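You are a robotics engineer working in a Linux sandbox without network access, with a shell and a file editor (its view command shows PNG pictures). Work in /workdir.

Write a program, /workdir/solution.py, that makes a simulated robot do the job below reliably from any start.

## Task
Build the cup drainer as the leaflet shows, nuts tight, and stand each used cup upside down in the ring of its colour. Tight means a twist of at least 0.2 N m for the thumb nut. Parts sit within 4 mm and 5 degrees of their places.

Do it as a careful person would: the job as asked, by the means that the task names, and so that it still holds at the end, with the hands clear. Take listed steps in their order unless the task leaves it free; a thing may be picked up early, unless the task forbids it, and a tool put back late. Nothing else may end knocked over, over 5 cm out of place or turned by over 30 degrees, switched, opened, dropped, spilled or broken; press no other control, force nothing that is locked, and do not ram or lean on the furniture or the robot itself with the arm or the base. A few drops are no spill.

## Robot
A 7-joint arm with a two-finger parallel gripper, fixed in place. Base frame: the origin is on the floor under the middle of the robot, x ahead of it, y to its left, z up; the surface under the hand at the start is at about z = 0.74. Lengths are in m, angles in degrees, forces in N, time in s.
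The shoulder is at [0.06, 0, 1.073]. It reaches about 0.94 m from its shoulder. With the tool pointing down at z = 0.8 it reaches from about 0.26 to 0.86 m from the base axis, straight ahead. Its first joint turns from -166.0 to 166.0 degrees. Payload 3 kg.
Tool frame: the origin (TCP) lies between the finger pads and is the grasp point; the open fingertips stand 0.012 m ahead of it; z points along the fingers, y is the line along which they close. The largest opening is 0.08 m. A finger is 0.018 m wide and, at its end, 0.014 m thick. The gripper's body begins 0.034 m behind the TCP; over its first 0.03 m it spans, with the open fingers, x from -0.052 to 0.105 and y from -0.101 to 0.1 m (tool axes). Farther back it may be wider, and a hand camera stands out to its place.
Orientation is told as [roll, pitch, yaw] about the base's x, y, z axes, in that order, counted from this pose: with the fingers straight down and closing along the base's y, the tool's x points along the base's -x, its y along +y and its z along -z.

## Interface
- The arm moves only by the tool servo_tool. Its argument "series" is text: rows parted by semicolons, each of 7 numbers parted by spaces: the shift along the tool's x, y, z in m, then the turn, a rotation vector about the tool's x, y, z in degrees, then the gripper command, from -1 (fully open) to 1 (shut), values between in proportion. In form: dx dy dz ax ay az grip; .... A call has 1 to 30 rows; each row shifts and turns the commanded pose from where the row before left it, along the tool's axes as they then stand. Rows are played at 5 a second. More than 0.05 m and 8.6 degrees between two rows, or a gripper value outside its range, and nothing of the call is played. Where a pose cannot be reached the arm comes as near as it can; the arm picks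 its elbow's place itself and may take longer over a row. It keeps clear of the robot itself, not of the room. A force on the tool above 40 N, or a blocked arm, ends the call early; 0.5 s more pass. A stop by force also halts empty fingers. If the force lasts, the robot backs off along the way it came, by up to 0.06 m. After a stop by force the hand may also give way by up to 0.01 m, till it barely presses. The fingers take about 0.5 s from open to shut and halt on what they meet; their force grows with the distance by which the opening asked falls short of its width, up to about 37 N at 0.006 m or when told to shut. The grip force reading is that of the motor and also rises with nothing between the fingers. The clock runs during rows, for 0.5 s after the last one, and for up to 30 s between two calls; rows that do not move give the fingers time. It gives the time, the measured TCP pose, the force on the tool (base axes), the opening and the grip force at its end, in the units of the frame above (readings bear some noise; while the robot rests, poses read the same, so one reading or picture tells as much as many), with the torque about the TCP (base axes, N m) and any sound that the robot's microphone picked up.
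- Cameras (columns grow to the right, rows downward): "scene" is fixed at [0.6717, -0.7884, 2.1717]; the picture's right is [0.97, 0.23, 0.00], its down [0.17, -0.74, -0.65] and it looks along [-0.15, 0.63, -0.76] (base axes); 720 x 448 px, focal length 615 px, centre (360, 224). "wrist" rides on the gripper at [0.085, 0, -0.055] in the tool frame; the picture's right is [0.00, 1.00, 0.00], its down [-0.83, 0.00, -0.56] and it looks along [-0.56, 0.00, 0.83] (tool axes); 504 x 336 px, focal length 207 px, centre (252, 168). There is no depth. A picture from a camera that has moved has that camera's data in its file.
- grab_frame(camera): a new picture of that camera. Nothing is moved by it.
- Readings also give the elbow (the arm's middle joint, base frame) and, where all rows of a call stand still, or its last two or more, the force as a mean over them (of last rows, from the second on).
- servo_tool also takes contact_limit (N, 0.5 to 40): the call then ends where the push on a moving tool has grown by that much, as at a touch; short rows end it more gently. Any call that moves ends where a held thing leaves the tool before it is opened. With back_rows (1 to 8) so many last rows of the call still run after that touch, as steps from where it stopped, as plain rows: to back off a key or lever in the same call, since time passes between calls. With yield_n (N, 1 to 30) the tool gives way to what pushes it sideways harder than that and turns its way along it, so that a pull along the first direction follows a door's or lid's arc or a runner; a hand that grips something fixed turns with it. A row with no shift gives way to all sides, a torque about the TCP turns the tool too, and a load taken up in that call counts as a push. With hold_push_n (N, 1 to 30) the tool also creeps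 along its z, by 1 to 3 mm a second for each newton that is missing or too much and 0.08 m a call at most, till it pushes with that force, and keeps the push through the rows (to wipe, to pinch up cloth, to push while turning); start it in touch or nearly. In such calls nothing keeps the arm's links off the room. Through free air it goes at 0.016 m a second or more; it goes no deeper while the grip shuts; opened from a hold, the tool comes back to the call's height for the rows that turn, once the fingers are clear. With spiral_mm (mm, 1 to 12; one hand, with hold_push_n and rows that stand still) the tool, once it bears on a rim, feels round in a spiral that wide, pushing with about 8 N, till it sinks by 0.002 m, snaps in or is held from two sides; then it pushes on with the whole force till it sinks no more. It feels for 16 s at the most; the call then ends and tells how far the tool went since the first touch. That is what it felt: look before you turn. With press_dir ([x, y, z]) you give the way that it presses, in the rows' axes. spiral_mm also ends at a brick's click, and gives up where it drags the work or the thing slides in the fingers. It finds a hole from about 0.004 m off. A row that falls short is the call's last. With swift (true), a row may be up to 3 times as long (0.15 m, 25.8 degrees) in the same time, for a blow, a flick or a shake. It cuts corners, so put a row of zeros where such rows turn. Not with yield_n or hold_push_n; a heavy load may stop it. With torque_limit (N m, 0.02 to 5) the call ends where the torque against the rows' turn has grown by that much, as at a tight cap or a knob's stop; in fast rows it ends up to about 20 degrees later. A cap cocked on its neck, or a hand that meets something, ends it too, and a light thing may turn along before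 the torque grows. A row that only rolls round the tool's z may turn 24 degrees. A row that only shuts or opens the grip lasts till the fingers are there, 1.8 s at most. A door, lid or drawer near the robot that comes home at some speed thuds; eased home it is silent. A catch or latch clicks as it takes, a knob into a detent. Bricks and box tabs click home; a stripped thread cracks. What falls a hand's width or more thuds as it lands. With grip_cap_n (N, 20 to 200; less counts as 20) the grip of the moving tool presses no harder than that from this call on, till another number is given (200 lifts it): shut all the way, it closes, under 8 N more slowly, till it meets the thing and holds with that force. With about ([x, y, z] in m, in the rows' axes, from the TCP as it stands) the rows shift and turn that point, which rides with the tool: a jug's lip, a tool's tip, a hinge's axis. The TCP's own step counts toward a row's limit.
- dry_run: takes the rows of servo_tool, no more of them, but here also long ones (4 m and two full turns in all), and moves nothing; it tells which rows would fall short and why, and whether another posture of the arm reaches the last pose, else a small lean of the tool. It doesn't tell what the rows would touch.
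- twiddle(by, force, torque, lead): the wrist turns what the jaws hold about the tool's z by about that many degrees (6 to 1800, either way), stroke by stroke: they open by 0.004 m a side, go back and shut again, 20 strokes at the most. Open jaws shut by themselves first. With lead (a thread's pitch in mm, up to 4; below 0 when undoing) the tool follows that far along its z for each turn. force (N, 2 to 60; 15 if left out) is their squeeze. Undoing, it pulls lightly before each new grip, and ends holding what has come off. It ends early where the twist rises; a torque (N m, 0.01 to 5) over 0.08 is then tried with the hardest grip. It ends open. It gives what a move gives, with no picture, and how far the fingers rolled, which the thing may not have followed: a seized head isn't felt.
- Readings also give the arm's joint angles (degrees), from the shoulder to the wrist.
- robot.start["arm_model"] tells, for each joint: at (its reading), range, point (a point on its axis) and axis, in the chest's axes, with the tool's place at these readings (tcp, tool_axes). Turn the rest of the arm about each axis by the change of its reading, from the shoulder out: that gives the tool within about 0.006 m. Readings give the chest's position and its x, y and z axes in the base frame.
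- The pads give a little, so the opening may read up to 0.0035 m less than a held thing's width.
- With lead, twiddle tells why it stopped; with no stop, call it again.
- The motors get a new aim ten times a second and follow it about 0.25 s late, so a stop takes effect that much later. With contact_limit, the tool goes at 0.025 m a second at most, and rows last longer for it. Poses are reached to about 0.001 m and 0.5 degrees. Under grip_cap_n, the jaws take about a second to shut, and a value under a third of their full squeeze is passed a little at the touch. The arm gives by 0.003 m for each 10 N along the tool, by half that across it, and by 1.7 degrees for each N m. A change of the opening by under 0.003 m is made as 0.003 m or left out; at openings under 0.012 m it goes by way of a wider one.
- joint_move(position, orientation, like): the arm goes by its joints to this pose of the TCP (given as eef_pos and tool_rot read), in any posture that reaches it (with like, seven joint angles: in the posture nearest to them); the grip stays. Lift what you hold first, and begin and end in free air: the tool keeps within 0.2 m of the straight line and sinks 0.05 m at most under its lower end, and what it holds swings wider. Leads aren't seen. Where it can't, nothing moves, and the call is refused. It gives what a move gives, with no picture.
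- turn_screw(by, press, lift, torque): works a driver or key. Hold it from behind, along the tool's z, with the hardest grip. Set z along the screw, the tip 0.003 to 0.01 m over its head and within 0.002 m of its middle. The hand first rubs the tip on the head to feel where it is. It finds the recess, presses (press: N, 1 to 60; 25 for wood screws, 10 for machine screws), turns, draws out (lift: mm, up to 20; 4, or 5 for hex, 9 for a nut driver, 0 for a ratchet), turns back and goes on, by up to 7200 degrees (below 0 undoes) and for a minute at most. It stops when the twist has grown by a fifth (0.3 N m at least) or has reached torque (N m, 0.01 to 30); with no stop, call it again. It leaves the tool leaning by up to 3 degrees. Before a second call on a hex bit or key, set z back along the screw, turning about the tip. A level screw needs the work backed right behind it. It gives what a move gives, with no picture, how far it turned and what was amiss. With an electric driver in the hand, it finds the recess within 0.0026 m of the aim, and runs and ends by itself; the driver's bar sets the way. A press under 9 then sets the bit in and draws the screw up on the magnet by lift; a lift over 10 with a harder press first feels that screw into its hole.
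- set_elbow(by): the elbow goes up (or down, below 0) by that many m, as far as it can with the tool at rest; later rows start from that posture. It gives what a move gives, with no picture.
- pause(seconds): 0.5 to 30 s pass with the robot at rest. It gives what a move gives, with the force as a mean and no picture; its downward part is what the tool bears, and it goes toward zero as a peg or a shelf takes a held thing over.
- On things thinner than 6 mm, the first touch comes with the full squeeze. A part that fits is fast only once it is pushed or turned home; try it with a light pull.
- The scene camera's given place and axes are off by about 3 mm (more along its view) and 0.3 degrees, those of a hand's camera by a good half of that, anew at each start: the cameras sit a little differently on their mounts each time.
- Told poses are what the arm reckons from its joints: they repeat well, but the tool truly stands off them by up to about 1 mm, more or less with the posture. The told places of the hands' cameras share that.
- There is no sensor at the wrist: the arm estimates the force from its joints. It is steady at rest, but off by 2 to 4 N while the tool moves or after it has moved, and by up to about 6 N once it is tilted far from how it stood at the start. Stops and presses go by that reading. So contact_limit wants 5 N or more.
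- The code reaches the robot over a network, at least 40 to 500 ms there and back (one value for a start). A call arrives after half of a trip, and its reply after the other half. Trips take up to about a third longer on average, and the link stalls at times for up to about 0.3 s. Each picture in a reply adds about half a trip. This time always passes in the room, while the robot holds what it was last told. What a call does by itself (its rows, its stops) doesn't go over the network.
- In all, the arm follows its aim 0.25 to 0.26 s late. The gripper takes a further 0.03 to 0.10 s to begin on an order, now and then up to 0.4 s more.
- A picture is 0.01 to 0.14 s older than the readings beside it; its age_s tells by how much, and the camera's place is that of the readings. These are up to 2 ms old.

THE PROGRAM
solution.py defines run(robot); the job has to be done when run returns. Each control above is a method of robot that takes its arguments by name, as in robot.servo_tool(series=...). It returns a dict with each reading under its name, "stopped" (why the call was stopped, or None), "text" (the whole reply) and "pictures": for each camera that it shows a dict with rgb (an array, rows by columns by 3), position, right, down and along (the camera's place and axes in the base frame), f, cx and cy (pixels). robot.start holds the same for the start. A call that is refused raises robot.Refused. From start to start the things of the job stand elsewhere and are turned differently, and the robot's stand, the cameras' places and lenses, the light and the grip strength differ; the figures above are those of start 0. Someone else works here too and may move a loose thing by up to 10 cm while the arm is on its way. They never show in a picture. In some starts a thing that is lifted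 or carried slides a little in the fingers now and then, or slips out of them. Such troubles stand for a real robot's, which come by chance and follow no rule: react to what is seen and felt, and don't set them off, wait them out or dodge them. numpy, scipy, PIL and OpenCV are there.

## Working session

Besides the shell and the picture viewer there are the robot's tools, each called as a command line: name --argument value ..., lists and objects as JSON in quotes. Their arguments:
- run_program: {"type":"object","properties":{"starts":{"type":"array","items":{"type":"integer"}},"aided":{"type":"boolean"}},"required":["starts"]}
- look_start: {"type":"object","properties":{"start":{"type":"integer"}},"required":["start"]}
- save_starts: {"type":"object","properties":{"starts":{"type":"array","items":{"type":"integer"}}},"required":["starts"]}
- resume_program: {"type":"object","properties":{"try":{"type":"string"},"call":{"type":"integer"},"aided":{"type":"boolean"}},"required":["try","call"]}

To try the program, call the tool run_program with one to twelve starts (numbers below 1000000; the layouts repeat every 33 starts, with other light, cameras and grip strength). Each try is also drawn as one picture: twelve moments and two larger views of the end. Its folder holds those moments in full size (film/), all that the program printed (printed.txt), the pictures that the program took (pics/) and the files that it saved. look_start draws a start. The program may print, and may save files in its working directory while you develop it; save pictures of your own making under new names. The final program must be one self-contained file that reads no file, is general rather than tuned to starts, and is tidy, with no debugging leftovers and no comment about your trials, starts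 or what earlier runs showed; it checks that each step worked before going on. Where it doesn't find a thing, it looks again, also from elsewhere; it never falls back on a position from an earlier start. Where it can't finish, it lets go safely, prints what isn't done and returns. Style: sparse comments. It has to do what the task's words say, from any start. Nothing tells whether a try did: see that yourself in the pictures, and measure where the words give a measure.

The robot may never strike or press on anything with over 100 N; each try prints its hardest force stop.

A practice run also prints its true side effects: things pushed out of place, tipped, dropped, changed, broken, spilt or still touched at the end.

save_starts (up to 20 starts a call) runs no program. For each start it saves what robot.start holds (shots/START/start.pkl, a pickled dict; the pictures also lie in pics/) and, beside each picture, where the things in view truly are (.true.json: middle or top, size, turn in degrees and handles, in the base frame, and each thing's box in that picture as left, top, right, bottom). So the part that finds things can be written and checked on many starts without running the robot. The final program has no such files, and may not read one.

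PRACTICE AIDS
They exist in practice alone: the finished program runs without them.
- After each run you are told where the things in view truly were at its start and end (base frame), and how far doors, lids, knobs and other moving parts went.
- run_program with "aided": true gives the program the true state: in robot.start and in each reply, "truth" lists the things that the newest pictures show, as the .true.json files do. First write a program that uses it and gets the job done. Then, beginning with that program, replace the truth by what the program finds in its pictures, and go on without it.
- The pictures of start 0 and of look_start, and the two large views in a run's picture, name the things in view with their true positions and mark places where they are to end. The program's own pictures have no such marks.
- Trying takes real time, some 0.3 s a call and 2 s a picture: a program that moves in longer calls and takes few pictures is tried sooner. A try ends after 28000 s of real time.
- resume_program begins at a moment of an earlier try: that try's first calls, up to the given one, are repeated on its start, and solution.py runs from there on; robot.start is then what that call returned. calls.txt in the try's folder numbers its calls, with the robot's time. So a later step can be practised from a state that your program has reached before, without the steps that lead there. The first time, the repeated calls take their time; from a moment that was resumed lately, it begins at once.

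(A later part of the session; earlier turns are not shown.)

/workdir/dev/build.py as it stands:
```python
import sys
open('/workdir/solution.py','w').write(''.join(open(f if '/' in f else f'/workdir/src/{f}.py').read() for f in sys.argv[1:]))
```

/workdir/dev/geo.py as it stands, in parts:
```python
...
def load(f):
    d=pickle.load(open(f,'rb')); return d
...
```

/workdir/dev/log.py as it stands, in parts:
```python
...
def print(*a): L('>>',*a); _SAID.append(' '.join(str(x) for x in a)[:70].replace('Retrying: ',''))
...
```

```bash
cd /workdir && cat src/f_plan.py src/a2_things.py
```

```text
# ---------------------------------------------------------------- planning

BACK_OFF, HOVER = 0.055, 0.04
RESTAGING = 4.0
COLUMN = Solid(np.array([0.06, 0, 0.7]), np.eye(3), np.array([0.13, 0.13, 0.5]), 0.0)
FINGER = np.array([*((x, y, 0.009, 0.003) for x in (-0.006, 0.006) for y in (0.003, 0.011)),
                   (-0.003, 0.007, 0.001, 0.007), (0.003, 0.007, 0.001, 0.007),
                   (0, 0.01, -0.01, 0.01), (0, 0.012, -0.022, 0.0115), (0, 0.014, -0.032, 0.012)])
PALM = np.vstack([balls_at(patch([-0.011, 0, 0.011], np.linspace(-0.091, 0.091, 11), -0.044), 0.013),
                  balls_at(patch([0], np.linspace(-0.077, 0.077, 7), -0.066), 0.03),
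                  balls_at(patch([0], np.linspace(-0.07, 0.07, 5), -0.092), 0.038),
                  [(-0.041, 0, z, 0.019) for z in (-0.056, -0.08)],
                  [(0.092, 0, -0.066, 0.027), (0.07, 0, -0.085, 0.02), (0.045, 0, -0.1, 0.02)],
                  [(0, 0, z, 0.056) for z in (-0.13, -0.17, -0.21, -0.25)]])

# Rows of the offset along the wrist's axis, the share of the way to the elbow, and the radius.
FOREARM = np.array([(0, 0, 0.056), (0.045, 0, 0.052), (0.08, 0, 0.05), (0.08, 0.2, 0.048), (0.05, 0.4, 0.06),
                    (0, 0.45, 0.06), (0, 0.7, 0.075), (0, 1, 0.085)])


def hand_balls(width):
    finger = FINGER + [0, width / 2, 0, 0]
    return np.vstack([finger, finger * [1, -1, 1, 1], PALM])


def posed(balls, p, R):
    points = p[..., None, :] + balls[..., :3] @ np.swapaxes(R, -1, -2)
    return np.concatenate([points, np.broadcast_to(balls[..., 3:], (*points.shape[:-1], 1))], -1)


def headroom(balls):
    return (balls[..., 2] - balls[..., 3]).min(-1) - TABLE


def tool_pose(thing, hold, near):
    """The tool pose, nearest to the given axes, at which the held thing has this pose."""
    R = thing.axes @ hold.axes.T if thing.kind is HOPPER else alignment(near @ hold.axis, thing.axis) @ near
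    return thing.centre - R @ hold.centre, R


@dataclass
class Holds:
    """Poses of a thing in the tool's axes, with the opening that lets it go and a cost for each."""
    poses: Thing
    openings: np.ndarray
    costs: np.ndarray


def width_of(hold):
    """A round thing's diameter between the pads."""
    return 2 * hold.kind.radius(-dot(hold.centre, hold.axis))


def opening_for(hold):
    kind = hold.kind
    if kind is HOPPER:
        return 0.034 + 0 * hold.centre[..., 0]
    return np.minimum(0.08, 2 * kind.radius(0.012 - dot(hold.centre, hold.axis)) + 0.016)


@cache
def holds_of(kind):
    """The jaws close on the web between two of the hopper's rings, or across a round thing's axis."""
    if kind is HOPPER:
        side, yaw, lean = grid([-0.041, 0.041], [-90, 90], np.arange(-24, 25, 8))
        axes = tool(0, lean).transpose(0, 2, 1) @ turn(UP, yaw)
        poses = Thing(kind, -side[:, None] * axes[..., 0] - 0.001 * axes[..., 2], axes)
        return Holds(poses, opening_for(poses), np.abs(lean) / 12)
    rows = []
    for lean in range(-180, 180, 10):
        axes, upright = tool(0, lean).T, np.cos(np.radians(lean))
        ends = [np.sign(upright)] if abs(upright) > 0.3 else [0]
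        for end in [-1, 0, 1] if kind is SPACER and abs(upright) < 0.55 else ends:
            along = end * max(0, kind.height / 2 - 0.015) * axes[:, 2]
            clear = [short for short in (0, 0.005, 0.009) if gaps(PALM, Thing(kind, short * UP - along, axes).solids()).min() > 0]
            rows += [(short * UP - along, axes, (short / 0.007) ** 2) for short in clear[:3 if kind.foot < 0.02 else 1]]
    centres, axes, costs = map(np.array, zip(*rows))
    poses = Thing(kind, centres, axes)
    return Holds(poses, opening_for(poses), costs)


@dataclass
class Goal:
    """Where a thing is let go, in the axes of another; rise is the height at which it clears rod or ring."""
    pose: Thing
    on: str = "base"
    rise: float = 0.0
    drop: float = 0.0

    def over(self, bearer):
        return self.pose.carried_by(bearer.centre, bearer.axes)


def standing(kind, x, z, axis=UP):
    return Thing(kind, np.array([x, 0, z]), axes_about(axis))


RODS = (-ROD_X, ROD_X)
STEPS = [
    {"beaker": Goal(standing(BEAKER, 0, BEAKER.height / 2), rise=0.006)},
    {name: Goal(standing(SPACER, x, 0.085), rise=0.0855, drop=0.0475) for name, x in zip(("first spacer", "second spacer"), RODS)},
    {"hopper": Goal(standing(HOPPER, 0, PLATE_ON_SPACERS - BASE_TOP), rise=0.058)},
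    {name: Goal(standing(NUT, x, 0.0165), "hopper", rise=0.009) for name, x in zip(("first nut", "second nut"), RODS)},
    {kind.name: Goal(standing(kind, RING_X[kind.colour], kind.height / 2, -UP), "hopper", rise=0.008) for kind in CUPS},
]


def finished(base):
    """The poses of the parts in the finished drainer."""
    things = {"base": base}
    for step in STEPS:
        things.update({name: goal.over(things[goal.on]).shifted(-goal.drop * UP) for name, goal in step.items()})
    return {name: things[name] for name in PARTS}


@dataclass
class Access:
    """For each place and each hold, the best tool pose and posture, and their cost."""
    cost: np.ndarray
    p: np.ndarray
    R: np.ndarray
    q: np.ndarray

    def __getitem__(self, index):
        return Access(self.cost[index], self.p[index], self.R[index], self.q[index])


class Planner:
    """Chooses holds, resting places and paths that keep hand and arm clear of everything."""

    def __init__(self, chain, world):
        self.chain, self.world = chain, world
        self.variety = 0.0
        self.random = np.random.default_rng(0)

    def arm_balls(self, q):
        _, _, points, axes = self.chain.forward(q)
        elbow, wrist, (aside, share, radius) = points[:, 3:4], points[:, 4:5], FOREARM.T[..., None]
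        return balls_at(wrist + aside * axes[:, 5:6] + share * (elbow - wrist), radius)

    def room(self, q, balls, solids):
        """The least distance of the arm, and of the balls that ride on the tool, from anything."""
        riding = posed(balls, *self.chain.forward(q)[:2])
        everything = np.concatenate([riding, self.arm_balls(q)], 1)
        return np.min([gaps(everything, solids).min(1), headroom(everything), gaps(riding, [COLUMN]).min(1)], 0)

    def access(self, places, holds, solids, rise=0.0):
        """The empty hand comes and goes along its fingers; the laden one goes straight up and down."""
        shape = len(places.centre), len(holds.costs)
        spins = [0] if places.kind is HOPPER else np.arange(0, 360, 10 if shape[0] == 1 else 20)
        place, hold, spin = grid(range(shape[0]), range(shape[1]), spins)
        R = places.axes[place] @ turn(UP, spin) @ holds.poses.axes[hold].transpose(0, 2, 1)
        p = places.centre[place] - np.einsum("nij,nj->ni", R, holds.poses.centre[hold])
        tilt, roll = angle(R[..., 2], -UP), np.abs(angle(R[..., 1], UP) - 90)
        keep = np.flatnonzero((tilt < 70) & (roll < (32 if shape[0] == 1 else 5)))
        hands, gap = np.array([hand_balls(width) for width in holds.openings]), np.ones(len(p))
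        stations = [(back, 0) for back in np.linspace(0, BACK_OFF, 4)] + [(BACK_OFF, HOVER)]
        for back, up in stations + [(0, up) for up in np.arange(0.025, rise + 0.04, 0.025)]:
            balls = posed(hands[hold[keep]], p[keep] - back * R[keep, :, 2] + up * UP, R[keep])
            gap[keep] = np.minimum(gap[keep], gaps(balls, solids + [COLUMN], 0.025).min(1))
            keep = keep[(gap[keep] > 0.001) & (headroom(balls) > 0.0019)]
        cost = np.full(len(p), np.inf)
        q = np.zeros((len(p), 7))
        if len(keep):
            q[keep], reached = self.chain.solve(p[keep], R[keep])
            strain = self.chain.strain(q[keep])
            for offset in (HOVER * UP - BACK_OFF * R[keep, :, 2], (rise + 0.04) * UP):
                raised, also = self.chain.solve(p[keep] + offset, R[keep], q[keep])
                reached, strain = reached & also, np.maximum(strain, self.chain.strain(raised))
            arm = self.arm_balls(q[keep])
            arm_gap = np.minimum(gaps(arm, solids).min(1), headroom(arm))
            total = strain + (tilt[keep] / (12 if rise else 40)) ** 2 + (tilt[keep] / 55) ** 8 + (roll[keep] / 15) ** 2
            total += 5 * np.exp(-gap[keep] / 0.005) + 5 * np.exp(-np.maximum(arm_gap, 0) / 0.01)
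            total += self.variety * self.random.random(len(keep)) ** 0.3
            cost[keep] = np.where(reached & (arm_gap > 0.002), total, np.inf)
        best = cost.reshape(*shape, -1).argmin(2) + len(spins) * np.arange(shape[0] * shape[1]).reshape(shape)
        return Access(cost, p, R, q)[best]

    def effort(self, thing, solids, rise=0.0):
        """The cost of the best hold on a thing in this pose."""
        holds = holds_of(thing.kind)
        return min(99, (self.access(thing[None], holds, solids, rise).cost + holds.costs).min())

    def resting_places(self, kind, solids):
        """Stable poses in the roomiest spots of the table, and a cost for each."""
        world = self.world
        spots = world.base.point(patch(np.arange(-0.3, 0.63, 0.02), np.arange(-0.2, 0.3, 0.02), TABLE - BASE_TOP))
        room = np.minimum(gaps(balls_at(spots + 0.02 * UP, 0), solids, 0.13), world.inside(spots) + 0.01)
        on_mailer = (norm(spots[:, None] - world.mailer) < 0.03).any(1)
        costs = 20 * (0.13 - room) + 1.2 * on_mailer + (np.abs(norm(spots[:, :2]) - 0.6) / 0.2) ** 4
        if kind is HOPPER:
            axes = turn(UP, np.arange(0, 360, 15.0))
        else:
            lying = np.sqrt(1 - kind.lying_rise ** 2) * heading(np.arange(0, 360, 20.0)) + kind.lying_rise * UP
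            axes = axes_about(np.vstack([UP, -UP] + ([] if kind is SPACER else [lying])))
        heights = PLATE_ON_TABLE - TABLE + 0 * axes[:, 2, 2] if kind is HOPPER else kind.depth(axes[:, 2, 2])
        rows = []
        for _ in range(9):
            spot = np.argmin(costs)
            for turned, height in zip(axes, heights):
                balls = Thing(kind, spots[spot] + height * UP, turned).balls()
                edge_margin = 0.035 if abs(turned[2, 2]) > 0.9 else 0.06
                if gaps(balls, solids).min() > 0.015 and world.inside(balls[:, :3]).min() > edge_margin:
                    rows.append((spots[spot] + height * UP, turned, costs[spot]))
            costs[norm(spots - spots[spot]) < 0.07] = 1e3
        if not rows:
            raise Trouble("there is no room on the table")
        centres, axes, costs = map(np.array, zip(*rows))
        return Thing(kind, centres, axes), costs

    def destination(self, name, goal, holds, before, regrip=False):
        """The best of the holds, given their costs so far, and where to go with it: to the goal,
        or to a resting place from which another hold leads on. With no goal, any resting place does."""
        solids, usual = self.world.solids(name), holds_of(PARTS[name])

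        def cost_at_goal(some):
            return self.access(goal.over(self.world.things[goal.on])[None], some, solids, goal.rise).cost[0]

        direct = before + (cost_at_goal(holds) if goal and not regrip else np.inf)
        if direct.min() < before.min() + RESTAGING + 1:
            return np.argmin(direct), goal
        later = solids + [solid for other, thing in finished(self.world.base).items() if other != name for solid in thing.solids()]
        places, place_costs = self.resting_places(PARTS[name], later)
        there = self.access(places, usual, later).cost
        onward = place_costs + RESTAGING + (there + usual.costs).min(1)
        if goal:
            final, onward = cost_at_goal(usual), np.full(len(place_costs), np.inf)
            for _ in range(3):
                by_hold = np.minimum(final, (there + onward[:, None]).min(0))
                onward = place_costs + RESTAGING + (there + usual.costs + by_hold).min(1)
        staged = before + (there if holds is usual else self.access(places, holds, solids).cost) + onward[:, None]
        if min(direct.min(), staged.min()) == np.inf:
            raise Trouble(f"there is no way to put the {name} down")
        if direct.min() <= staged.min():
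            return np.argmin(direct), goal
        place, hold = np.unravel_index(np.argmin(staged), staged.shape)
        return hold, Goal(places[place].seen_from(self.world.base.centre, self.world.base.axes))

    def ways_out(self, p, R, q, balls, solids, must=False):
        """Straight lines from a pose into free air, the roomiest at least if one must: their costs, ends and postures."""
        up, out = grid([0.03, 0.06, 0.1, 0.15, 0.21, 0.28], [0, -0.6, 0.6])
        ends = p + np.vstack([0 * UP, up[:, None] * (UP + out[:, None] * unit(p * [1, 1, 0]))])
        postures, reached = self.chain.solve(ends, np.tile(R, (len(ends), 1, 1)), np.tile(q, (len(ends), 1)))
        room = np.array([self.room(np.linspace(q, end, 16), balls, solids) for end in postures])
        good = reached & (room[:, -1] > 0.02)
        good &= room.min(1) > min(room[0, 0], 0.008, room[good].min(1).max(initial=-1) if must else 1) - 0.002
        return [(1.5 * norm(end - p) - 0.5 * (end - p)[2], end, posture) for end, posture in zip(ends[good], postures[good])]

    def path(self, start, end, balls, solids, laden):
        """The end of a line out from the start, the postures to swing through, and the start of a line in."""
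        outs, ins = self.ways_out(*start, balls, solids, must=True), self.ways_out(*end, balls, solids)
        options = [(a[0] + b[0] + bend / 60, a, b, bend) for a in outs for b in ins for bend in (0, 8, 16, 28)]
        best = np.inf, None
        for cost, (_, out, first), (_, into, last), bend in sorted(options, key=lambda option: option[0]):
            if cost > best[0]:
                break
            n = int(np.radians(np.abs(last - first)) @ [0.7, 0.7, 0.4, 0.5, 0.25, 0.25, 0.15] / 0.025) + 6
            share = np.linspace(0, 1, n)[:, None]
            postures = first + share * (last - first) - bend * (1 - np.abs(2 * share - 1)) * np.eye(7)[1]
            if self.room(postures, balls, solids).min() > 0.018:
                if laden:
                    cost += 3 * max(0, 0.03 - self.world.inside(self.chain.forward(postures)[0]).min())
                best = min(best, (cost, (out, postures, into, bend)), key=lambda option: option[0])
        if best[1] is None:
            raise Trouble("there is no free path")
        return best[1]

    def viewpoint(self, point, yaw, distance, balls, solids):
        """A tool pose and posture from which the hand camera sees the point, if possible looking along the yaw."""
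        turned, tilt, farther = grid([0, -15, 15, -30, 30, -60, 60, -90, 90, 135, -135, 180], [-20, -5, 10, 25], [0, 0.05, 0.1])
        R = tool(yaw + turned, tilt)
        eyes = point - (distance + farther)[:, None] * (R @ CAMERA_LOOK)
        p = eyes - R @ CAMERA_AT
        q, reached = self.chain.solve(p, R)
        cost = self.chain.strain(q) + np.abs(turned) / 30 + (tilt + 20) / 20 + 20 * farther
        cost += self.variety * self.random.random(len(cost))
        cost += [4 * hidden(point, eye, solids) for eye in eyes]
        cost[~reached | (self.room(q, balls, solids) < 0.025)] = np.inf
        best = np.argmin(cost)
        if cost[best] == np.inf:
            raise Trouble("there is no place to look from")
        return p[best], R[best], q[best]


# ---------------------------------------------------------------- the kit

ROD_X, ROD_TOP = 0.142, 0.893
PLATE_ON_TABLE, PLATE_ON_SPACERS = 0.782, 0.877
RING_X = {"orange": -0.082, "teal": 0.0, "green": 0.082}
LEAFLET_SLOPE = np.array([0.0, np.sin(np.radians(28)), np.cos(np.radians(28))])


@dataclass(frozen=True)
class Kind:
    """A sort of thing; the round ones are cones about their local z, centred on the origin."""
    name: str
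    colour: str = ""
    height: float = 0.0
    foot: float = 0.0
    top: float = 0.0
    lip: float = 0.0
    collar: float = 0.0
    bevel: float = 0.0

    def radius(self, z):
        return self.foot + (self.top - self.foot) * np.clip(z / self.height + 0.5, 0, 1)

    def depth(self, rise):
        """How far the lowest point lies under the centre when the axis has this upward part."""
        side, end = np.sqrt(np.maximum(0, 1 - rise ** 2)), self.height / 2
        return np.max([self.foot * side + end * rise, (self.top + self.lip) * side - end * rise,
                       0.6 * self.foot * side + (end + self.collar) * rise], 0)

    @property
    def lying_rise(self):
        return np.sin(np.arctan2(self.top + self.lip - self.foot, self.height))


BASE, HOPPER, LEAFLET, PEG_BOARD = Kind("base"), Kind("hopper"), Kind("leaflet"), Kind("peg board")
BEAKER = Kind("beaker", "grey", 0.070, 0.0241, 0.029)
SPACER = Kind("spacer", "black", 0.075, 0.0099, 0.0099)
NUT = Kind("nut", "black", 0.011, 0.0138, 0.0138, collar=0.004)
CUPS = [Kind(f"{colour} cup", colour, 0.080, 0.0218, 0.0331, lip=0.0026, bevel=0.0007) for colour in RING_X]


def axes_about(axis):
    """Axes with the given z and a level y."""
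    level = np.cross(UP, axis)
    y = unit(np.where(norm(level)[..., None] < 1e-6, Y, level))
    return np.stack([np.cross(y, axis), y, axis], -1)


@dataclass
class Thing:
    """A thing's pose, or a batch of poses. The origins of base and hopper lie in their top faces."""
    kind: Kind
    centre: np.ndarray
    axes: np.ndarray

    @property
    def axis(self):
        return self.axes[..., 2]

    @property
    def tilt(self):
        return angle(self.axis, UP)

    def __getitem__(self, index):
        return Thing(self.kind, self.centre[index], self.axes[index])

    def point(self, local):
        return self.centre + np.asarray(local, float) @ self.axes.T

    def local(self, points):
        return (points - self.centre) @ self.axes

    def seen_from(self, p, R):
        return Thing(self.kind, (self.centre - p) @ R, R.T @ self.axes)

    def carried_by(self, p, R):
        return Thing(self.kind, p + R @ self.centre, R @ self.axes)

    def shifted(self, by):
        return replace(self, centre=self.centre + by)

    def flipped(self):
        return replace(self, axes=self.axes * [-1, 1, -1])

    def solids(self):
        kind = self.kind

        def box(centre, half, axes=np.eye(3)):
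            return Solid(self.point(centre), self.axes @ axes, np.array(half))

        def post(x, y, z0, z1, radius, taper=0.0):
            return Solid(self.point([x, y, (z0 + z1) / 2]), self.axes, np.array([radius, radius, (z1 - z0) / 2]), taper)

        if kind is BASE:
            return [box([0, 0, -0.01], [0.165, 0.05, 0.01]), post(0, 0, 0, 0.006, 0.0305),
                    *(post(x, 0, 0, ROD_TOP - BASE_TOP, 0.004) for x in (-ROD_X, ROD_X))]
        if kind is HOPPER:
            return [box([0, 0, -0.021], [0.16, 0.025, 0.021]), box([0, 0, -0.015], [0.124, 0.042, 0.015]),
                    *(post(x, 0, 0, 0.008, 0.041) for x in RING_X.values())]
        if kind is PEG_BOARD:
            return [box([0, 0, 0.005], [0.095, 0.025, 0.005]), *(post(x, 0, 0, 0.026, 0.004) for x in (0.025, 0.075))]
        if kind is LEAFLET:
            back = np.cross(LEAFLET_SLOPE, X)
            return [box(0.145 * LEAFLET_SLOPE + 0.04 * back, [0.212, 0.04, 0.16], np.array([X, back, LEAFLET_SLOPE]).T)]
        wide = kind.top + kind.lip
        return [post(0, 0, -kind.height / 2, kind.height / 2, (kind.foot + wide) / 2, (wide - kind.foot) / kind.height)]

    def balls(self):
        """Rows of centre and radius that roughly fill the thing."""
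        kind = self.kind
        if kind is HOPPER:
            points, radius = patch(np.linspace(-0.142, 0.142, 13), [-0.02, 0.02], -0.02), 0.024
        else:
            radius = min(0.007, kind.height / 2)
            heights = np.linspace(-1, 1, int(kind.height / 0.02) + 2) * (kind.height / 2 - radius)
            points = np.vstack([circle(z * UP, kind.radius(z) + kind.lip - radius, int(kind.top / 0.003) + 2) for z in heights])
        return balls_at(self.point(points), radius)


@dataclass
class Solid:
    """A box or, with a taper, a cone about its local z."""
    centre: np.ndarray
    axes: np.ndarray
    half: np.ndarray
    taper: float = None

    def distance(self, points):
        local = (points - self.centre) @ self.axes
        if self.taper is None:
            gap = np.abs(local) - self.half
        else:
            radius = self.half[0] + self.taper * np.clip(local[..., 2], -self.half[2], self.half[2])
            gap = np.stack([norm(local[..., :2]) - radius, np.abs(local[..., 2]) - self.half[2]], -1)
        return norm(np.maximum(gap, 0)) + np.minimum(gap.max(-1), 0)

    @cached_property
    def extent(self):
        return np.abs(self.axes) @ (self.half + np.array([1, 1, 0]) * (self.taper or 0) * self.half[2])


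def gaps(balls, solids, far=0.05):
    """The distance of each ball from the nearest solid, up to far."""
    points, radii = balls[..., :3].reshape(-1, 3), balls[..., 3].ravel()
    result = np.full(len(points), far)
    low, high = (points - far - radii[:, None]).T.copy(), (points + far + radii[:, None]).T.copy()
    for solid in solids:
        near = np.arange(len(points))
        for k in (2, 0, 1):
            near = near[(low[k, near] < solid.centre[k] + solid.extent[k]) & (high[k, near] > solid.centre[k] - solid.extent[k])]
        result[near] = np.minimum(result[near], solid.distance(points[near]) - radii[near])
    return result.reshape(balls.shape[:-1])


def balls_at(points, radius):
    return np.concatenate([points, np.full((*points.shape[:-1], 1), radius)], -1)


def hidden(points, eye, solids):
    """Which of the points lie within a solid, behind it or nearly so."""
    rays = eye - points[..., None, :]
    steps = np.minimum(np.geomspace(0.004, 0.4, 42)[:, None], norm(rays)[..., None])
    probes = np.concatenate([points[..., None, :] + steps * unit(rays), np.minimum(0.05 * steps, 0.004)], -1)
    return gaps(probes, solids, 0.001).min(-1) < 0


def patch(xs, ys, z):
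    x, y = grid(xs, ys)
    return np.stack([x, y, 0 * x + z], 1)


def circle(centre, radius, n=24):
    return np.asarray(centre) + radius * heading(np.arange(n) * 360 / n)
```

```bash
cd /workdir && cat src/e_world.py; cat dev/log.py dev/mk.sh dev/x9.py; ls runs | tail -30
```

```text
# ---------------------------------------------------------------- what is known of the table

PARTS = {"hopper": HOPPER, **{kind.name: kind for kind in CUPS}, "beaker": BEAKER,
         "first spacer": SPACER, "second spacer": SPACER, "first nut": NUT, "second nut": NUT}
SEEN, GLIMPSED, FOUND = 0.4, 0.48, 0.58


def upright_if_nearly(thing):
    """A small fitted tilt is taken for noise."""
    pole = UP * np.sign(thing.axis[2])
    if angle(thing.axis, pole) > {NUT: 7, HOPPER: 1.5}.get(thing.kind, 4):
        return thing
    return replace(thing, axes=alignment(thing.axis, pole) @ thing.axes)


def alignment(a, b):
    return turn(np.cross(a, b), angle(a, b))


class World:
    """The poses of the things, by name, and the table's extent in the axes of the drainer's base."""

    def __init__(self):
        self.things = {}
        self.table = None
        self.mailer = np.zeros((0, 3))

    @property
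    def base(self):
        return self.things["base"]

    def solids(self, *without):
        solids = [solid for name, thing in self.things.items() if name not in without for solid in thing.solids()]
        if self.table is not None:
            solids.append(Solid(self.base.point([0, self.table[1, 1] + 0.5, 0]), self.base.axes, np.array([2, 0.5, 2])))
        return solids

    def inside(self, points):
        """How far within the table's edges the points lie."""
        local = self.base.local(points)[..., :2]
        return np.minimum(local - self.table[0], self.table[1] - local).min(-1)

    def evidence(self, name, views, thing=None, slack=0.0):
        return evidence(thing or self.things[name], views, self.solids(name), slack)

    def find_base(self, views, mounts=()):
        base = best_flat(BASE, views, showing("wood", views, BASE_TOP, 0.2), np.arange(0, 180, 6.0))
        if base is None or evidence(base, views, [])[0] < SEEN:
            return False
        if dot(base.axes[:, 1], base.centre) < 0:
            base.axes = base.axes * [-1, -1, 1]
        self.things["base"] = refine(base, views, [], [0.005, 0.005, 0.0003], [0.05, 0.05, 2], mounts=mounts)
        return True

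    def find_surroundings(self, views):
        base, xs, ys = self.base, np.arange(-1.0, 1.0, 0.01), np.arange(-0.5, 0.8, 0.01)
        cells = patch(xs, ys, TABLE - BASE_TOP)

        def area(colour):
            seen = np.max([view.colour(colour, base.point(cells)) for view in views if isinstance(view, HandView)], 0) > 0.6
            return cells[cv2.morphologyEx(seen.reshape(len(xs), -1).astype(np.uint8), cv2.MORPH_OPEN, np.ones((4, 4))).ravel() > 0]

        self.table = np.percentile(area("table")[:, :2], [0.3, 99.7], 0)
        self.mailer = base.point(area("red"))
        points = showing("wood", views, TABLE + 0.01, 0.4)
        points = points[(gaps(balls_at(points, 0.01), base.solids()) > 0) & (self.inside(points) > 0)]
        board = best_flat(PEG_BOARD, views, points - 0.01 * UP, np.arange(0, 180, 8.0))
        if board and evidence(board, views, [])[0] > 0.3:
            board.axes = board.axes * ([1, 1, 1] if dot(board.axes[:, 0], board.centre) > 0 else [-1, -1, 1])
            self.things["peg board"] = board
        points = base.point(patch(np.arange(-0.9, 0.9, 0.02), np.arange(0.08, 0.4, 0.012), TABLE - BASE_TOP))
        for name in ("first leaflet", "second leaflet"):
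            self.things[name] = best_flat(LEAFLET, views, points, bearing(base.axes[:, 0]) + np.arange(-24, 25, 4.0))
            points = points[norm(points - self.things[name].centre) > 0.38]

    def fit(self, name, views, thing=None):
        """The pose close to the given or known one that fits the views best."""
        thing, solids = thing or self.things[name], self.solids(name)
        twist = 2 if thing.kind is HOPPER else 6
        return upright_if_nearly(refine(thing, views, solids, [0.005, 0.005, 0.002], [twist, twist, 8]))

    def merit(self, name, views, thing):
        return (self.evidence(name, views, thing)[0] + 2 * agreement(thing, views, self.solids(name))) / 3

    def refit(self, name, views, thing=None):
        """Like fit, for a pose that may be a finger's width off."""
        thing = thing or self.things[name]
        twist = [2, 2, 4] if thing.kind is HOPPER else [8, 8, 12]
        near, far = (self.fit(name, views, start) for start in (thing, align(thing, views, [0.009, 0.009, 0.002], twist)))
        return far if self.merit(name, views, far) > self.merit(name, views, near) + 0.1 else near

    def confirm(self, name, views, expected):
        """Notes the expected pose, slightly corrected, and tells whether the views bear it out."""
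        kept = refine(expected, views, self.solids(name), [0.0007, 0.0007, 0.0003], [0.2, 0.2, 2], reaches=(2.5, 1.5))
        self.things[name] = kept
        return self.merit(name, views, kept) > max(SEEN, self.merit(name, views, self.refit(name, views, expected)) - 0.15)

    def floor(self, name, point):
        """The height of the surface under a point."""
        heights = np.arange(point[2], TABLE, -0.0005)
        under = gaps(balls_at(point * [1, 1, 0] + heights[:, None] * UP, 0), self.solids(name)) < 0
        return heights[under][0] if under.any() else TABLE

    def with_collar(self, name, views):
        """The nut with its collar on the right side: told by its height if it lies flat, else by its outline."""
        nut = self.things[name]
        if abs(nut.axis[2]) > 0.9:
            height = nut.centre[2] - self.floor(name, nut.centre)
            collar_up = abs(nut.axis[2]) > 0.999 and height < (NUT.height + NUT.collar) / 2
            return nut.flipped() if collar_up == (nut.axis[2] > 0) else nut
        votes = []
        for way in (nut, nut.flipped()):
            points = way.point(circle(-(NUT.height + NUT.collar) / 2 * UP, 0.007, 12))
            votes.append(sum(dot(view.colour("black", points) - 0.5, ~hidden(points + 0.04 * unit(points - view.at), view.at, nut.solids()))
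                             for view in views))
        return nut.flipped() if votes[1] > votes[0] else nut

    def sighted(self, name, view):
        """Where base or hopper seem to be in this one view, which shares the arm's error at this posture."""
        return refine(self.things[name], [view], self.solids(name), [0.001, 0.001, 0.0004], [0.01, 0.01, 0.15], reaches=(3, 2, 1.5))

    def fit_in_hand(self, name, view, R):
        """The held thing's pose; that it has slid or pivoted between the pads needs good evidence."""
        thing = self.things[name]
        starts = [thing] + [align(thing, [view], [0.004, 0.0003, 0.004], [1, pivot, 1], R) for pivot in (1, 12)]

        def worth(pose):
            merit = self.merit(name, [view], pose)
            change = 0.1 + 10 * norm(pose.centre - thing.centre) + 0.012 * angle(pose.axis, thing.axis)
            return merit if pose is thing else (merit - change) * (merit > GLIMPSED)

        return max([thing] + [refine(start, [view], [], [0.002, 0.001, 0.002], [1.5, 3, 1.5], R) for start in starts], key=worth)

    def find(self, name, views, near=None, least=FOUND):
        """Searches the table, or the surroundings of a point; the pose is noted if the thing is found."""
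        kind, solids = PARTS[name], self.solids(name)
        bulky = [solid for solid in solids if solid.half[0] > 0.005]
        if kind is HOPPER:
            guesses = [best_flat(HOPPER, views, showing("teal", views, z + 0.007, 0.05) - 0.007 * UP, np.arange(0, 360, 8.0))
                       for z in (PLATE_ON_TABLE, PLATE_ON_TABLE + 0.02, PLATE_ON_SPACERS, PLATE_ON_SPACERS + 0.05)]
        else:
            alike = [thing for other, thing in self.things.items() if other != name and thing.kind.colour == kind.colour]
            rest = [view.without(kind.colour, alike) for view in views]
            guesses = round_candidates(kind, rest, self.possible_centres(kind, rest, solids, bulky, near))
        best = 0.0
        for guess in filter(None, guesses + [self.things.get(name)]):
            thing = self.refit(name, views, guess)
            fit, shown = self.merit(name, views, thing), evidence(thing, views, solids)[1]
            score = (fit - 0.3) * shown * (1.1 if thing.tilt < 1 else 1.0)
            if fit > least and shown > 0.9 and score > best and gaps(balls_at(thing.centre, 0), bulky) > 0:
                best, self.things[name] = score, thing
        return best > 0

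    def possible_centres(self, kind, views, solids, bulky, near):
        """Points of the kind's colour that lie a little above the table or a solid."""
        step, least = min(0.01, 0.55 * kind.foot), min(kind.foot, kind.height / 2)
        low, high = self.table if near is None else self.base.local(near)[:2] + [[-0.14], [0.14]]
        level = self.base.point(patch(np.arange(low[0], high[0], step), np.arange(low[1], high[1], step), 0))
        level = level[(norm(level[:, :2]) < 1.1) & (self.inside(level) > -0.01)]
        points = np.vstack([level + (z - BASE_TOP) * UP for z in np.arange(TABLE + least, 0.93, step)])
        points = points[sum(view.colour(kind.colour, points) for view in views) > 0.7]
        beneath = balls_at(points - kind.height / 2 * UP, 0)
        borne = np.minimum(gaps(beneath, solids), beneath[:, 2] - TABLE) < 0.012
        return points[borne & (gaps(balls_at(points, 0.6 * least), bulky) > 0)]


# ================= development logging =================
import pickle, time, traceback, zlib
np.set_printoptions(precision=4,suppress=True,linewidth=200)
_LOG=[]; _T0=time.process_time(); _N=[0]; _CALLS=[0]; _TR=[[]]
def L(*a): _LOG.append(' '.join(str(x) for x in a))
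def _terr(c,T=None):
    T=_TR[0] if T is None else T
    k=c.kind; Ls=[t for t in T if k.name in t['name']]
    if not Ls: return '-'
    mid=c.centre-c.axis*(0.017 if k is HOPPER else k.collar/2)
    t=min(Ls,key=lambda t:norm(mid-t['centre'])); e=(mid-t['centre'])*1000
    return '('+' '.join(f'{v:.1f}' for v in e)+')'+(f" {c.tilt:.0f}/{t['tilt']}" if c.tilt>1 or t['tilt'] else '')+(f" y{(bearing(c.axes[:,0])-t['yaw']+180)%360-180:.1f}" if k is HOPPER else '')
def _d(t): return {'kind':t.kind.name,'centre':t.centre,'axes':t.axes}
class _Robot:
    def __init__(s,r): s.r=r; s.start=r.start; s.Refused=r.Refused; s.t=0
    def __getattr__(s,n):
        def f(**k):
            try: d=getattr(s.r,n)(**k)
            except s.r.Refused as e: L('  REFUSED',n,str(e)[:150]); raise
            _CALLS[0]+=1; s.t=d.get('time_s',s.t)
            if n=='grab_frame': _TR[0]=d.get('truth') or []; s.pic=d['pictures'][k['camera']]
            if d.get('stopped') and 'changed by as much' not in d['stopped']: L('  STOP',n,d['stopped'][:150])
            if n=='twiddle': L('  twiddle',d['fingers rolled'],d['strokes'],d['eef_pos'],d['tool_rot'],d['ft_torque'])
            if 'spiral_mm' in k: L('  spiral',d['time_s'],d['eef_pos'])
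            if n!='grab_frame':
                for l in d['text'].split('\n'):
                    if l and not l.startswith(('time_s','eef_pos','tool_rot','contact_force','ft_torque','grip_width','gripper_force','joint angles','elbow','chest','mean force','fingers rolled','strokes','stopped','joints allow')): L('  TEXT',n,l[:200])
            return d
        return f
def _wrap(cls,name,pre=None,post=None):
    old=getattr(cls,name)
    def new(s,*a,**k):
        if pre: pre(s,*a,**k)
        r=old(s,*a,**k)
        if post: post(s,r,*a,**k)
        return r
    setattr(cls,name,new)
def _look(s,v):
    import sys
    a=s.arm; _N[0]+=1; v.n=_N[0]; pic=dict(s.robot.pic); pic['rgb']=cv2.imencode('.png',np.asarray(pic['rgb']))[1]
    pickle.dump({'pic':pic,'p':a.p,'R':a.R,'q':a.q,'w':a.width,'truth':_TR[0],'things':{n:_d(t) for n,t in s.world.things.items()},'table':s.world.table,'held':s.held,'mount':s.mount.copy(),'by':sys._getframe(2).f_code.co_name,'call':_CALLS[0]},open(f'v{_N[0]:03d}.pkl','wb'))
_wrap(Job,'look',post=_look)
def _hd(s): return f'[c{_CALLS[0]} v{_N[0]} t{s.robot.t:.0f} cpu{time.process_time()-_T0:.0f}]'
def _ev(s,n,V): return '%.2f/%.1f'%s.world.evidence(n,V)+' a%.2f'%agreement(s.world.things[n],V,s.world.solids(n))
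_wrap(Job,'find',post=lambda s,r,n,V,near=None,least=0: L(' find',n,r,_ev(s,n,V) if r else '',_terr(s.world.things[n],sum([getattr(v,'T',[]) for v in V],[])) if r else ''))
_wrap(Job,'look',post=lambda s,v: setattr(v,'T',_TR[0]))
_wrap(Job,'search',pre=lambda s,n: L(_hd(s),'SEARCH',n))
_wrap(Job,'fetch',pre=lambda s,n,g: L(_hd(s),'FETCH',n,'' if g else 'BLOCKER'))
_wrap(Job,'tighten',pre=lambda s,n,g: L(_hd(s),'tighten',n),post=lambda s,r,n,g: L(' tightened',s.world.things[n].centre,_terr(s.world.things[n])))
def _pose(R): return f'yaw{bearing(-R[:,0]):.0f} tilt{angle(R[:,2],-UP)*np.sign(-R[2,0]):.0f} roll{angle(R[:,1],UP)-90:.0f}'
def _hs(h): return f'{(h.centre*1e3).round(1)} lean{np.degrees(np.arctan2(-h.axis[0],-h.axis[2])):.1f} side{np.degrees(h.axis[1]):.1f}'
_wrap(Job,'take',pre=lambda s,n,h,a,l: L(_hd(s),'take',_hs(h),_pose(a.R),f'cost{a.cost:.1f} q',a.q.round().astype(int)))
_wrap(Job,'watch',post=lambda s,r,n: L('  watch',f'v{_N[0]}',_ev(s,n,s.views[n][-1:]),_terr(s.world.things[n]),'ALONE' if len(s.views[n])==1 else ''))
_wrap(World,'fit_in_hand',pre=lambda s,n,v,R: setattr(s,'hv',v))
_wrap(Job,'watch_hold',post=lambda s,v: L('  hold',f'v{_N[0]}',_ev(s,s.held,[s.world.hv]),_hs(s.hold),'w',s.arm.width,s.arm.squeeze,_terr(s.world.things[s.held])))
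_wrap(Job,'put',pre=lambda s,g: L(_hd(s),'put',g.on,g.pose.centre.round(3),f'tilt{g.pose.tilt:.0f}'))
_wrap(World,'sighted',post=lambda s,r,n,v: L('  sighted',n,((r.centre-s.things[n].centre)*1e3).round(1),f'{bearing(r.axes[:,0])-bearing(s.things[n].axes[:,0]):.2f}'))
_wrap(Job,'lower',post=lambda s,r,p,g: L('  lower',r,((s.arm.p-p)*1e3).round(1),_pose(s.arm.R)))
_wrap(Arm,'jaws',post=lambda s,r,w,**k: L('  jaws',f'{w*1e3:.1f}',s.width,s.squeeze) if s.squeeze>1.5 and w>0.03 else 0)
_wrap(Job,'set_down',pre=lambda s: L(_hd(s),'SET DOWN'))
_wrap(Job,'let_go',pre=lambda s,pl: setattr(s,'lg',s.held),post=lambda s,r,pl: L('  left',f'v{_N[0]}',_ev(s,s.lg,s.views[s.lg][-1:]),'off',((s.world.things[s.lg].centre-pl.centre)*1e3).round(1),_terr(s.world.things[s.lg])))
_wrap(Job,'look_round',post=lambda s,r,p,y: setattr(s,'lr',r))
_wrap(Job,'inspect',pre=lambda s: L(_hd(s),'inspect'),post=lambda s,r: L(' inspected',*[f'{n[:3]} {_ev(s,n,s.lr)}{_terr(s.world.things[n])};' for n in s.placed]))
_print=print
def print(*a): L('>>',*a); _SAID.append(' '.join(str(x) for x in a)[:70].replace('Retrying: ',''))
_SAID=[]
_run=run
def run(robot):
    r=_Robot(robot); P=robot.start['pictures']
    pickle.dump({'pic':dict(P['scene']),'truth':robot.start.get('truth')},open('scene.pkl','wb'))
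    try: _run(r)
    except Exception: L(traceback.format_exc()); _print(traceback.format_exc()[-600:])
    L('end',r.t,'cpu',time.process_time()-_T0)
    open('log.txt','w').write('\n'.join(_LOG)+'\n'); _print(' | '.join(f'{x} x{_SAID.count(x)}' for x in dict.fromkeys(_SAID))[-400:])
cd /workdir; python dev/build.py a_head a2_things b_arm c_view d_find e_world f_plan g_job "$@"
def _exp(job):
    arm=job.arm; ch=arm.chain; robot=job.robot
    q0=arm.q.copy(); q1=np.array([81,33,1,73,11,90,35.])
    def jm(q,like=True):
        p,R=ch.forward(q[None])[:2]; rpy=Rotation.from_matrix(R[0]@FINGERS_DOWN).as_euler('xyz',degrees=True)
        try: arm.read(robot.joint_move(position=p[0].tolist(),orientation=rpy.tolist(),**({'like':q.tolist()} if like else {}))); arm.aim,arm.aim_R=arm.p,arm.R; L('G ok',arm.q,arm.p); return True
        except robot.Refused: L('G refused',q.round(),p[0]); return False
    for j,d in ((6,-20),(0,8),(0,-8),(1,8),(1,-8),(2,8),(2,-8),(3,15),(3,-15)):
        L('G try',j+1,d)
        if jm(q0+d*np.eye(7)[j]): jm(q0)
    r=robot.set_elbow(by=0.05); arm.read(r); L('G elbow',arm.q,r['elbow'])
    for name,v in (('down',[0,0,-0.2]),('out',[0,0.2,0]),('outx',[0.2,0.2,0]),('downx',[0.3,0.1,-0.15])):
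        d=np.array(v)@arm.R; r=robot.dry_run(series='; '.join([' '.join(f'{x/10:.4f}' for x in d)+' 0 0 0 -1']*10)); L('G',name,r['text'][:300])
    arm.aim,arm.aim_R=arm.p,arm.R
    for v in ([0,0.1,0],[0,0.1,0],[0,0.1,0],[0.1,0,0]):
        arm.line(arm.aim+v); L('G line',arm.q,arm.p,arm.reply['elbow'])
        if jm(q1): return
Job.build=_exp
021_start1
021_start2
021_start3
021_start6
021_start7
021_start8
022_start1
022_start2
022_start3
022_start6
022_start8
023_start1
023_start13
023_start14
023_start15
023_start16
023_start2
023_start22
023_start8
024_start8
025_start1
025_start2
025_start8
026_start1
026_start16
026_start8
027_start2
027_start8
028_start14
029_start14
```

```bash
cd /workdir && grep -n -A22 "tighten first\|tighten second" runs/023_start2/log.txt | cut -c1-220 | head -90; ls runs/023_start2 | grep -v "^v[0-9]"
```

```text
66:[c165 v36 t273 cpu42] tighten first nut
67-  twiddle 720.0 5 [0.3096, 0.4965, 0.8986] [0.3, -0.6, -45.1] [-0.24, 0.15, 0.05]
68-  twiddle 720.0 6 [0.3095, 0.4964, 0.8985] [0.6, -0.1, 134.6] [0.11, 0.05, -0.11]
69-  twiddle 720.0 6 [0.3094, 0.4965, 0.8986] [0.2, -0.1, 134.5] [-0.24, 0.14, 0.08]
70-  STOP twiddle the twist at the wrist rose to the torque asked for
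71-  twiddle 11.0 2 [0.3095, 0.4969, 0.9008] [-0.1, 0.1, 108.8] [-0.25, 0.15, 0.09]
72-  STOP twiddle the twist at the wrist rose to the torque asked for
73-  twiddle 202.0 5 [0.3098, 0.4961, 0.8999] [0.0, -0.4, 103.1] [-0.27, 0.28, 0.05]
74-  STOP twiddle the twist at the wrist rose to the torque asked for
75-  twiddle 351.0 8 [0.3094, 0.496, 0.8994] [0.0, -0.3, -108.5] [-0.19, 0.13, 0.02]
76-  STOP twiddle the twist at the wrist rose to the torque asked for
77-  twiddle 352.0 8 [0.3095, 0.4959, 0.8995] [0.0, 0.0, -112.8] [-0.03, 0.2, 0.12]
78-[c225 v37 t666 cpu42] SEARCH first nut
79- find first nut True 0.93/3.0 a0.94 (-0.4 0.0 -0.2)
80->> Retrying: the first nut has not come tight
81:[c237 v40 t685 cpu44] tighten first nut
82-  STOP twiddle the twist at the wrist rose to the torque asked for
83-  twiddle 2.0 2 [0.3096, 0.4964, 0.9015] [0.0, -0.1, 128.2] [-0.19, 0.12, 0.05]
84-  twiddle 597.0 9 [0.3098, 0.4961, 0.9006] [0.4, -0.2, -165.2] [-0.32, -0.13, -0.03]
85-  STOP twiddle the twist at the wrist rose to the torque asked for
86-  twiddle 1.0 2 [0.3095, 0.4963, 0.9012] [0.0, -0.3, 125.5] [-0.32, 0.12, 0.09]
87-  STOP twiddle the twist at the wrist rose to the torque asked for
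88-  twiddle 61.0 4 [0.3095, 0.4961, 0.9011] [0.0, 0.0, 64.4] [-0.22, 0.2, 0.01]
89-  STOP servo_tool stopped in row 11: the torque grew by the amount asked; the commanded pose is now the measured one
90- tightened [0.3096 0.4961 0.8864] (-0.4 0.1 0.4)
91-[c277 v41 t866 cpu45] FETCH second nut 
92-[c277 v41 t866 cpu45] take [0. 0. 5.] lean-0.0 side0.0 yaw-180 tilt-0 roll0 cost1.7 q [  39   46    0   99    0   34 -141]
93-  watch v42 0.77/1.0 a0.89 (0.0 -0.4 0.0) 
94-  watch v43 0.51/1.0 a0.73 (0.1 -0.4 0.1) 
95-  hold v44 0.63/0.6 a0.76 [-0.8  0.3  4.7] lean0.4 side0.1 w 0.0278 21.7 (-0.3 -0.3 -0.8)
96-[c292 v44 t887 cpu46] put hopper [0.142 0.    0.016] tilt0
97-  hold v45 0.54/0.6 a0.75 [-0.8  0.3  4.7] lean0.4 side0.1 w 0.0278 22.1 (-0.6 -0.1 -0.5)
98-  sighted hopper [ 0.  -0.7  0.2] -0.05
99-  lower True [-0.1  0.3 -0. ] yaw145 tilt0 roll0
100-  left v46 0.76/1.0 a0.88 off [ 0.5  0.1 -0. ] (-0.4 -0.6 -0.4)
101:[c305 v46 t905 cpu46] tighten second nut
102-  twiddle 720.0 5 [0.5103, 0.2955, 0.8986] [0.8, -0.1, -45.5] [-0.1, 0.13, 0.1]
103-  twiddle 720.0 5 [0.5106, 0.2953, 0.8988] [0.5, 0.3, -45.3] [-0.14, 0.12, 0.19]
104-  twiddle 720.0 5 [0.5105, 0.2954, 0.8982] [0.4, 0.0, -45.5] [0.01, 0.12, 0.11]
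105-  STOP twiddle the twist at the wrist rose to the torque asked for
106-  twiddle 12.0 2 [0.51, 0.2968, 0.9012] [0.1, -0.3, 111.5] [-0.21, 0.02, 0.07]
107-  STOP servo_tool stopped in row 5: the torque grew by the amount asked; the commanded pose is now the measured one
108- tightened [0.5102 0.2953 0.8864] (-0.8 -0.7 0.4)
109-[c335 v47 t1084 cpu46] inspect
110- inspected bea 0.00/0.0 a0.00(-0.2 -0.3 -0.6); fir 0.00/0.0 a0.00(-0.6 0.3 0.3); sec 0.00/0.0 a0.00(0.5 0.2 0.3); hop 0.93/1.7 a0.88(0.2 -0.0 -0.1) y0.0; fir 0.95/1.0 a0.87(-0.7 0.3 0.4); sec 0.71/1.0 a0.90(-0.7 -0.7
111-[c344 v49 t1098 cpu48] FETCH green cup 
112-[c344 v49 t1098 cpu50] take [16.1  0.  24.2] lean40.0 side0.0 yaw-90 tilt40 roll0 cost1.5 q [  82   34   -1  111   -5   75 -185]
113-  watch v50 0.82/1.0 a0.83 (0.2 -0.3 -0.1) 
114-  watch v51 0.82/1.0 a0.64 (0.4 0.2 -0.2) 
115-  jaws 67.2 0.0685 5.0
116-  jaws 61.2 0.0638 11.9
117-  hold v52 0.90/0.7 a0.33 [16.9  0.  24. ] lean40.0 side0.2 w 0.0638 11.8 (0.2 0.3 -0.4)
118-[c360 v52 t1126 cpu53] put base [0.38  0.06  0.008] tilt80
119-  hold v53 0.85/0.7 a0.40 [16.9 -0.  24. ] lean40.0 side0.2 w 0.0638 12.4 (-0.1 -0.4 0.5) 80/80
120-  lower True [0.2 0.6 0.5] yaw80 tilt-40 roll-0
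121-  left v54 0.72/1.0 a0.81 off [ 0.4 -1.1  0.1] (-0.6 -1.5 -1.6) 80/83
122-[c374 v54 t1151 cpu55] FETCH green cup 
123-[c374 v54 t1151 cpu57] take [19.2  0.  16.1] lean-130.0 side0.0 yaw-100 tilt-50 roll0 cost2.6 q [-10  50  16  98  62  42  48]
calls.txt
film
film.png
log.txt
pics
printed.txt
scene.pkl
solution.py
```

```bash
cd /workdir && cat runs/023_start2/printed.txt | cut -c1-400 | tail -30; sed -n 165,277p runs/023_start2/calls.txt | cut -c1-200 | head -70
```

```text
the first nut has not come tight x1 | The drainer is built and the cups stand in their rings. x1
165 273.7 s grab_frame
166 275.1 s servo_tool
167 276.6 s joint_move
168 277.9 s servo_tool
169 316.3 s twiddle
170 317.5 s servo_tool
171 321.3 s servo_tool
172 324.9 s servo_tool
173 326.0 s servo_tool
174 373.4 s twiddle
175 374.4 s servo_tool
176 375.6 s servo_tool
177 376.7 s servo_tool
178 377.8 s servo_tool
179 424.6 s twiddle
180 425.7 s servo_tool
181 426.8 s servo_tool
182 427.9 s servo_tool
183 429.0 s servo_tool
184 441.2 s twiddle
185 442.3 s servo_tool
186 443.9 s servo_tool
187 445.2 s servo_tool
188 446.7 s servo_tool
189 448.0 s servo_tool
190 449.3 s servo_tool
191 453.0 s servo_tool
192 455.0 s servo_tool
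193 456.5 s servo_tool
194 490.0 s twiddle
195 491.1 s servo_tool
196 492.8 s servo_tool
197 494.1 s servo_tool
198 495.8 s servo_tool
199 497.1 s servo_tool
200 498.5 s servo_tool
201 502.6 s servo_tool
202 504.7 s servo_tool
203 506.2 s servo_tool
204 567.7 s twiddle
205 568.9 s servo_tool
206 571.2 s servo_tool
207 574.3 s servo_tool
208 575.9 s servo_tool
209 577.2 s servo_tool
210 578.5 s servo_tool
211 583.0 s servo_tool
212 584.4 s servo_tool
213 585.9 s servo_tool
214 647.1 s twiddle
215 648.2 s servo_tool
216 650.6 s servo_tool
217 653.6 s servo_tool
218 655.2 s servo_tool
219 656.5 s servo_tool
220 657.8 s servo_tool
221 661.5 s servo_tool
222 662.9 s servo_tool
223 664.4 s servo_tool
224 665.5 s servo_tool
225 665.9 s grab_frame
226 667.5 s servo_tool
227 669.8 s joint_move
228 671.9 s joint_move
229 673.0 s servo_tool
230 673.4 s grab_frame
231 676.3 s joint_move
232 677.4 s servo_tool
233 677.9 s grab_frame
234 680.9 s joint_move
```

```bash
cd /workdir && for d in runs/023_start* runs/022_start*; do echo $d $(grep -m1 "hold v.* w 0.02[78]" $d/log.txt | sed 's/.* w /w /' | cut -c1-14) $(grep -h "twiddle [0-9]\|stopped in row.*torque grew\|tighten [fs]" $d/log.txt | sed 's/  twiddle \([0-9.]*\) .*/\1/; s/.*stopped in row \([0-9]*\).*/HOME\1/; s/.*tighten.*/|/' | tr '\n' ' '); done
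```

```text
runs/023_start1 w 0.0276 36.4 | 720.0 720.0 720.0 720.0 299.0 720.0 304.0 | 720.0 361.0 609.0 720.0 720.0 720.0 720.0 | 720.0 720.0 720.0 253.0 585.0 322.0 259.0 | 223.0 HOME3 | 720.0 720.0 720.0 448.0 HOME11
runs/023_start13 w 0.0271 29.2 | 720.0 720.0 720.0 458.0 690.0 295.0 HOME4 | 720.0 720.0 720.0 720.0 720.0 447.0 424.0 | 452.0 HOME3
runs/023_start14
runs/023_start15 w 0.0272 33.1 | 720.0 720.0 720.0 2.0 261.0 HOME5 | 720.0 720.0 720.0 720.0 548.0 609.0 194.0 | 720.0 2.0 194.0 HOME2
runs/023_start16 w 0.0272 44.6 | 720.0 720.0 720.0 380.0 245.0 HOME7 | 720.0 720.0 720.0 371.0 HOME5
runs/023_start2 w 0.0277 22.1 | 720.0 720.0 720.0 11.0 202.0 351.0 352.0 | 2.0 597.0 1.0 61.0 HOME11 | 720.0 720.0 720.0 12.0 HOME5
runs/023_start22 w 0.0275 33.7 | 720.0 720.0 720.0 720.0 720.0 720.0 232.0 HOME4 | 720.0 720.0 720.0 547.0 550.0 720.0 477.0 HOME3
runs/023_start8 w 0.0275 41.5 | 720.0 720.0 720.0 12.0 HOME11 | 720.0 720.0 720.0 2.0 HOME3
runs/022_start1 w 0.0276 37.1 | 720.0 720.0 720.0 275.0 HOME8 | 720.0 720.0 0.0 0.0 0.0 0.0 0.0 | | | | | | | | | | | | | | | | | | | | | | | | | | | | | |
runs/022_start2 w 0.0277 21.5 | 720.0 0.0 0.0 0.0 0.0 | | | | | | | | | | | | | | | | | | | | | | | | | | | | | | |
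runs/022_start3 w 0.0276 43.0 | 720.0 720.0 720.0 318.0 HOME7 | 720.0 720.0 720.0 21.0 HOME8
runs/022_start6 | 720.0 720.0 720.0 259.0 481.0 HOME4
runs/022_start8
```

```bash
cd /workdir && ls dev; cat dev/x5.py | head -40; python - <<'E'
import pickle
d=pickle.load(open('runs/023_start2/v040.pkl','rb'))
for t in d['truth']:
    if 'nut' in t['name']: print(t)
E
```

```text
build.py
cm.py
col.py
fit0.py
fit1.py
geo.py
lib.py
lib0.py
log.py
m3.pkl
mk.sh
mkworlds.py
mock.py
mont.py
pk.py
sheet.py
sv.py
t1.py
t10.py
t11.py
t12.py
t13.py
t14.py
t15.py
t16.py
t17.py
t18.py
t19.py
t2.py
t20.py
t21.py
t22.py
t23.py
t24.py
t25.py
t3.py
t4.py
t5.py
t6.py
t7.py
t8.py
t9.py
truths.py
worlds.pkl
x1.py
x2.py
x3.py
x4.py
x5.py
x6.py
x7.py
x8.py
x9.py
xlib.py
def _exp(job):
    job.survey(); arm=job.arm
    for i,kind in enumerate(CUPS):
        n=kind.name
        for tries in range(3):
            try:
                H=holds_of(kind); acc=job.planner.access(job.world.things[n][None],H,job.world.solids(n))[0]
                lean=angle(H.poses.axis,-UP)
                h=np.argmin(acc.cost+H.costs+np.abs(lean-[0,30,30][i])/5); a=acc[h]
                arm.jaws(0.08); job.travel(a.p-BACK_OFF*a.R[:,2]+HOVER*UP,a.R,a.q); job.watch(n)
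                p,R=job.grasp_pose(n,H.poses[h],a.R); job.move(p-BACK_OFF*R[:,2],R); job.move(p); job.watch(n)
                break
            except Trouble as e: L('T',e)
        else: continue
        D=2*kind.radius(0.025)
        for d in (3,5,6.5,5,8,10):
            out=[]
            def rd(): out.append(f"{arm.width*1e3:.1f}/{arm.reply['gripper_force']}")
            job.watch(n); p,R=job.grasp_pose(n,H.poses[h],R); job.move(p,R)
            arm.jaws(D-d/1e3); rd(); arm.wait(); rd(); arm.wait(3); rd()
            s=arm.line(p+0.03*UP); rd(); job.look(); rd()
            e=_terr(job.world.things[n]); arm.line(p,contact_limit=6); rd(); arm.jaws(0.08); arm.wait()
            L('G',kind.colour,f'lean{lean[h]:.0f}',d,*out,e)
        job.back_off()
Job.build=_exp
{'name': 'thumb nut', 'centre': [0.31, 0.496, 0.884], 'size': [0.027, 0.027, 0.015], 'yaw': 102.0, 'tilt': 0, 'foot_top_z': [0.877, 0.892]}
{'name': 'thumb nut', 'centre': [0.573, 0.414, 0.747], 'size': [0.027, 0.027, 0.015], 'yaw': -164.0, 'tilt': 0, 'foot_top_z': [0.74, 0.755]}
```

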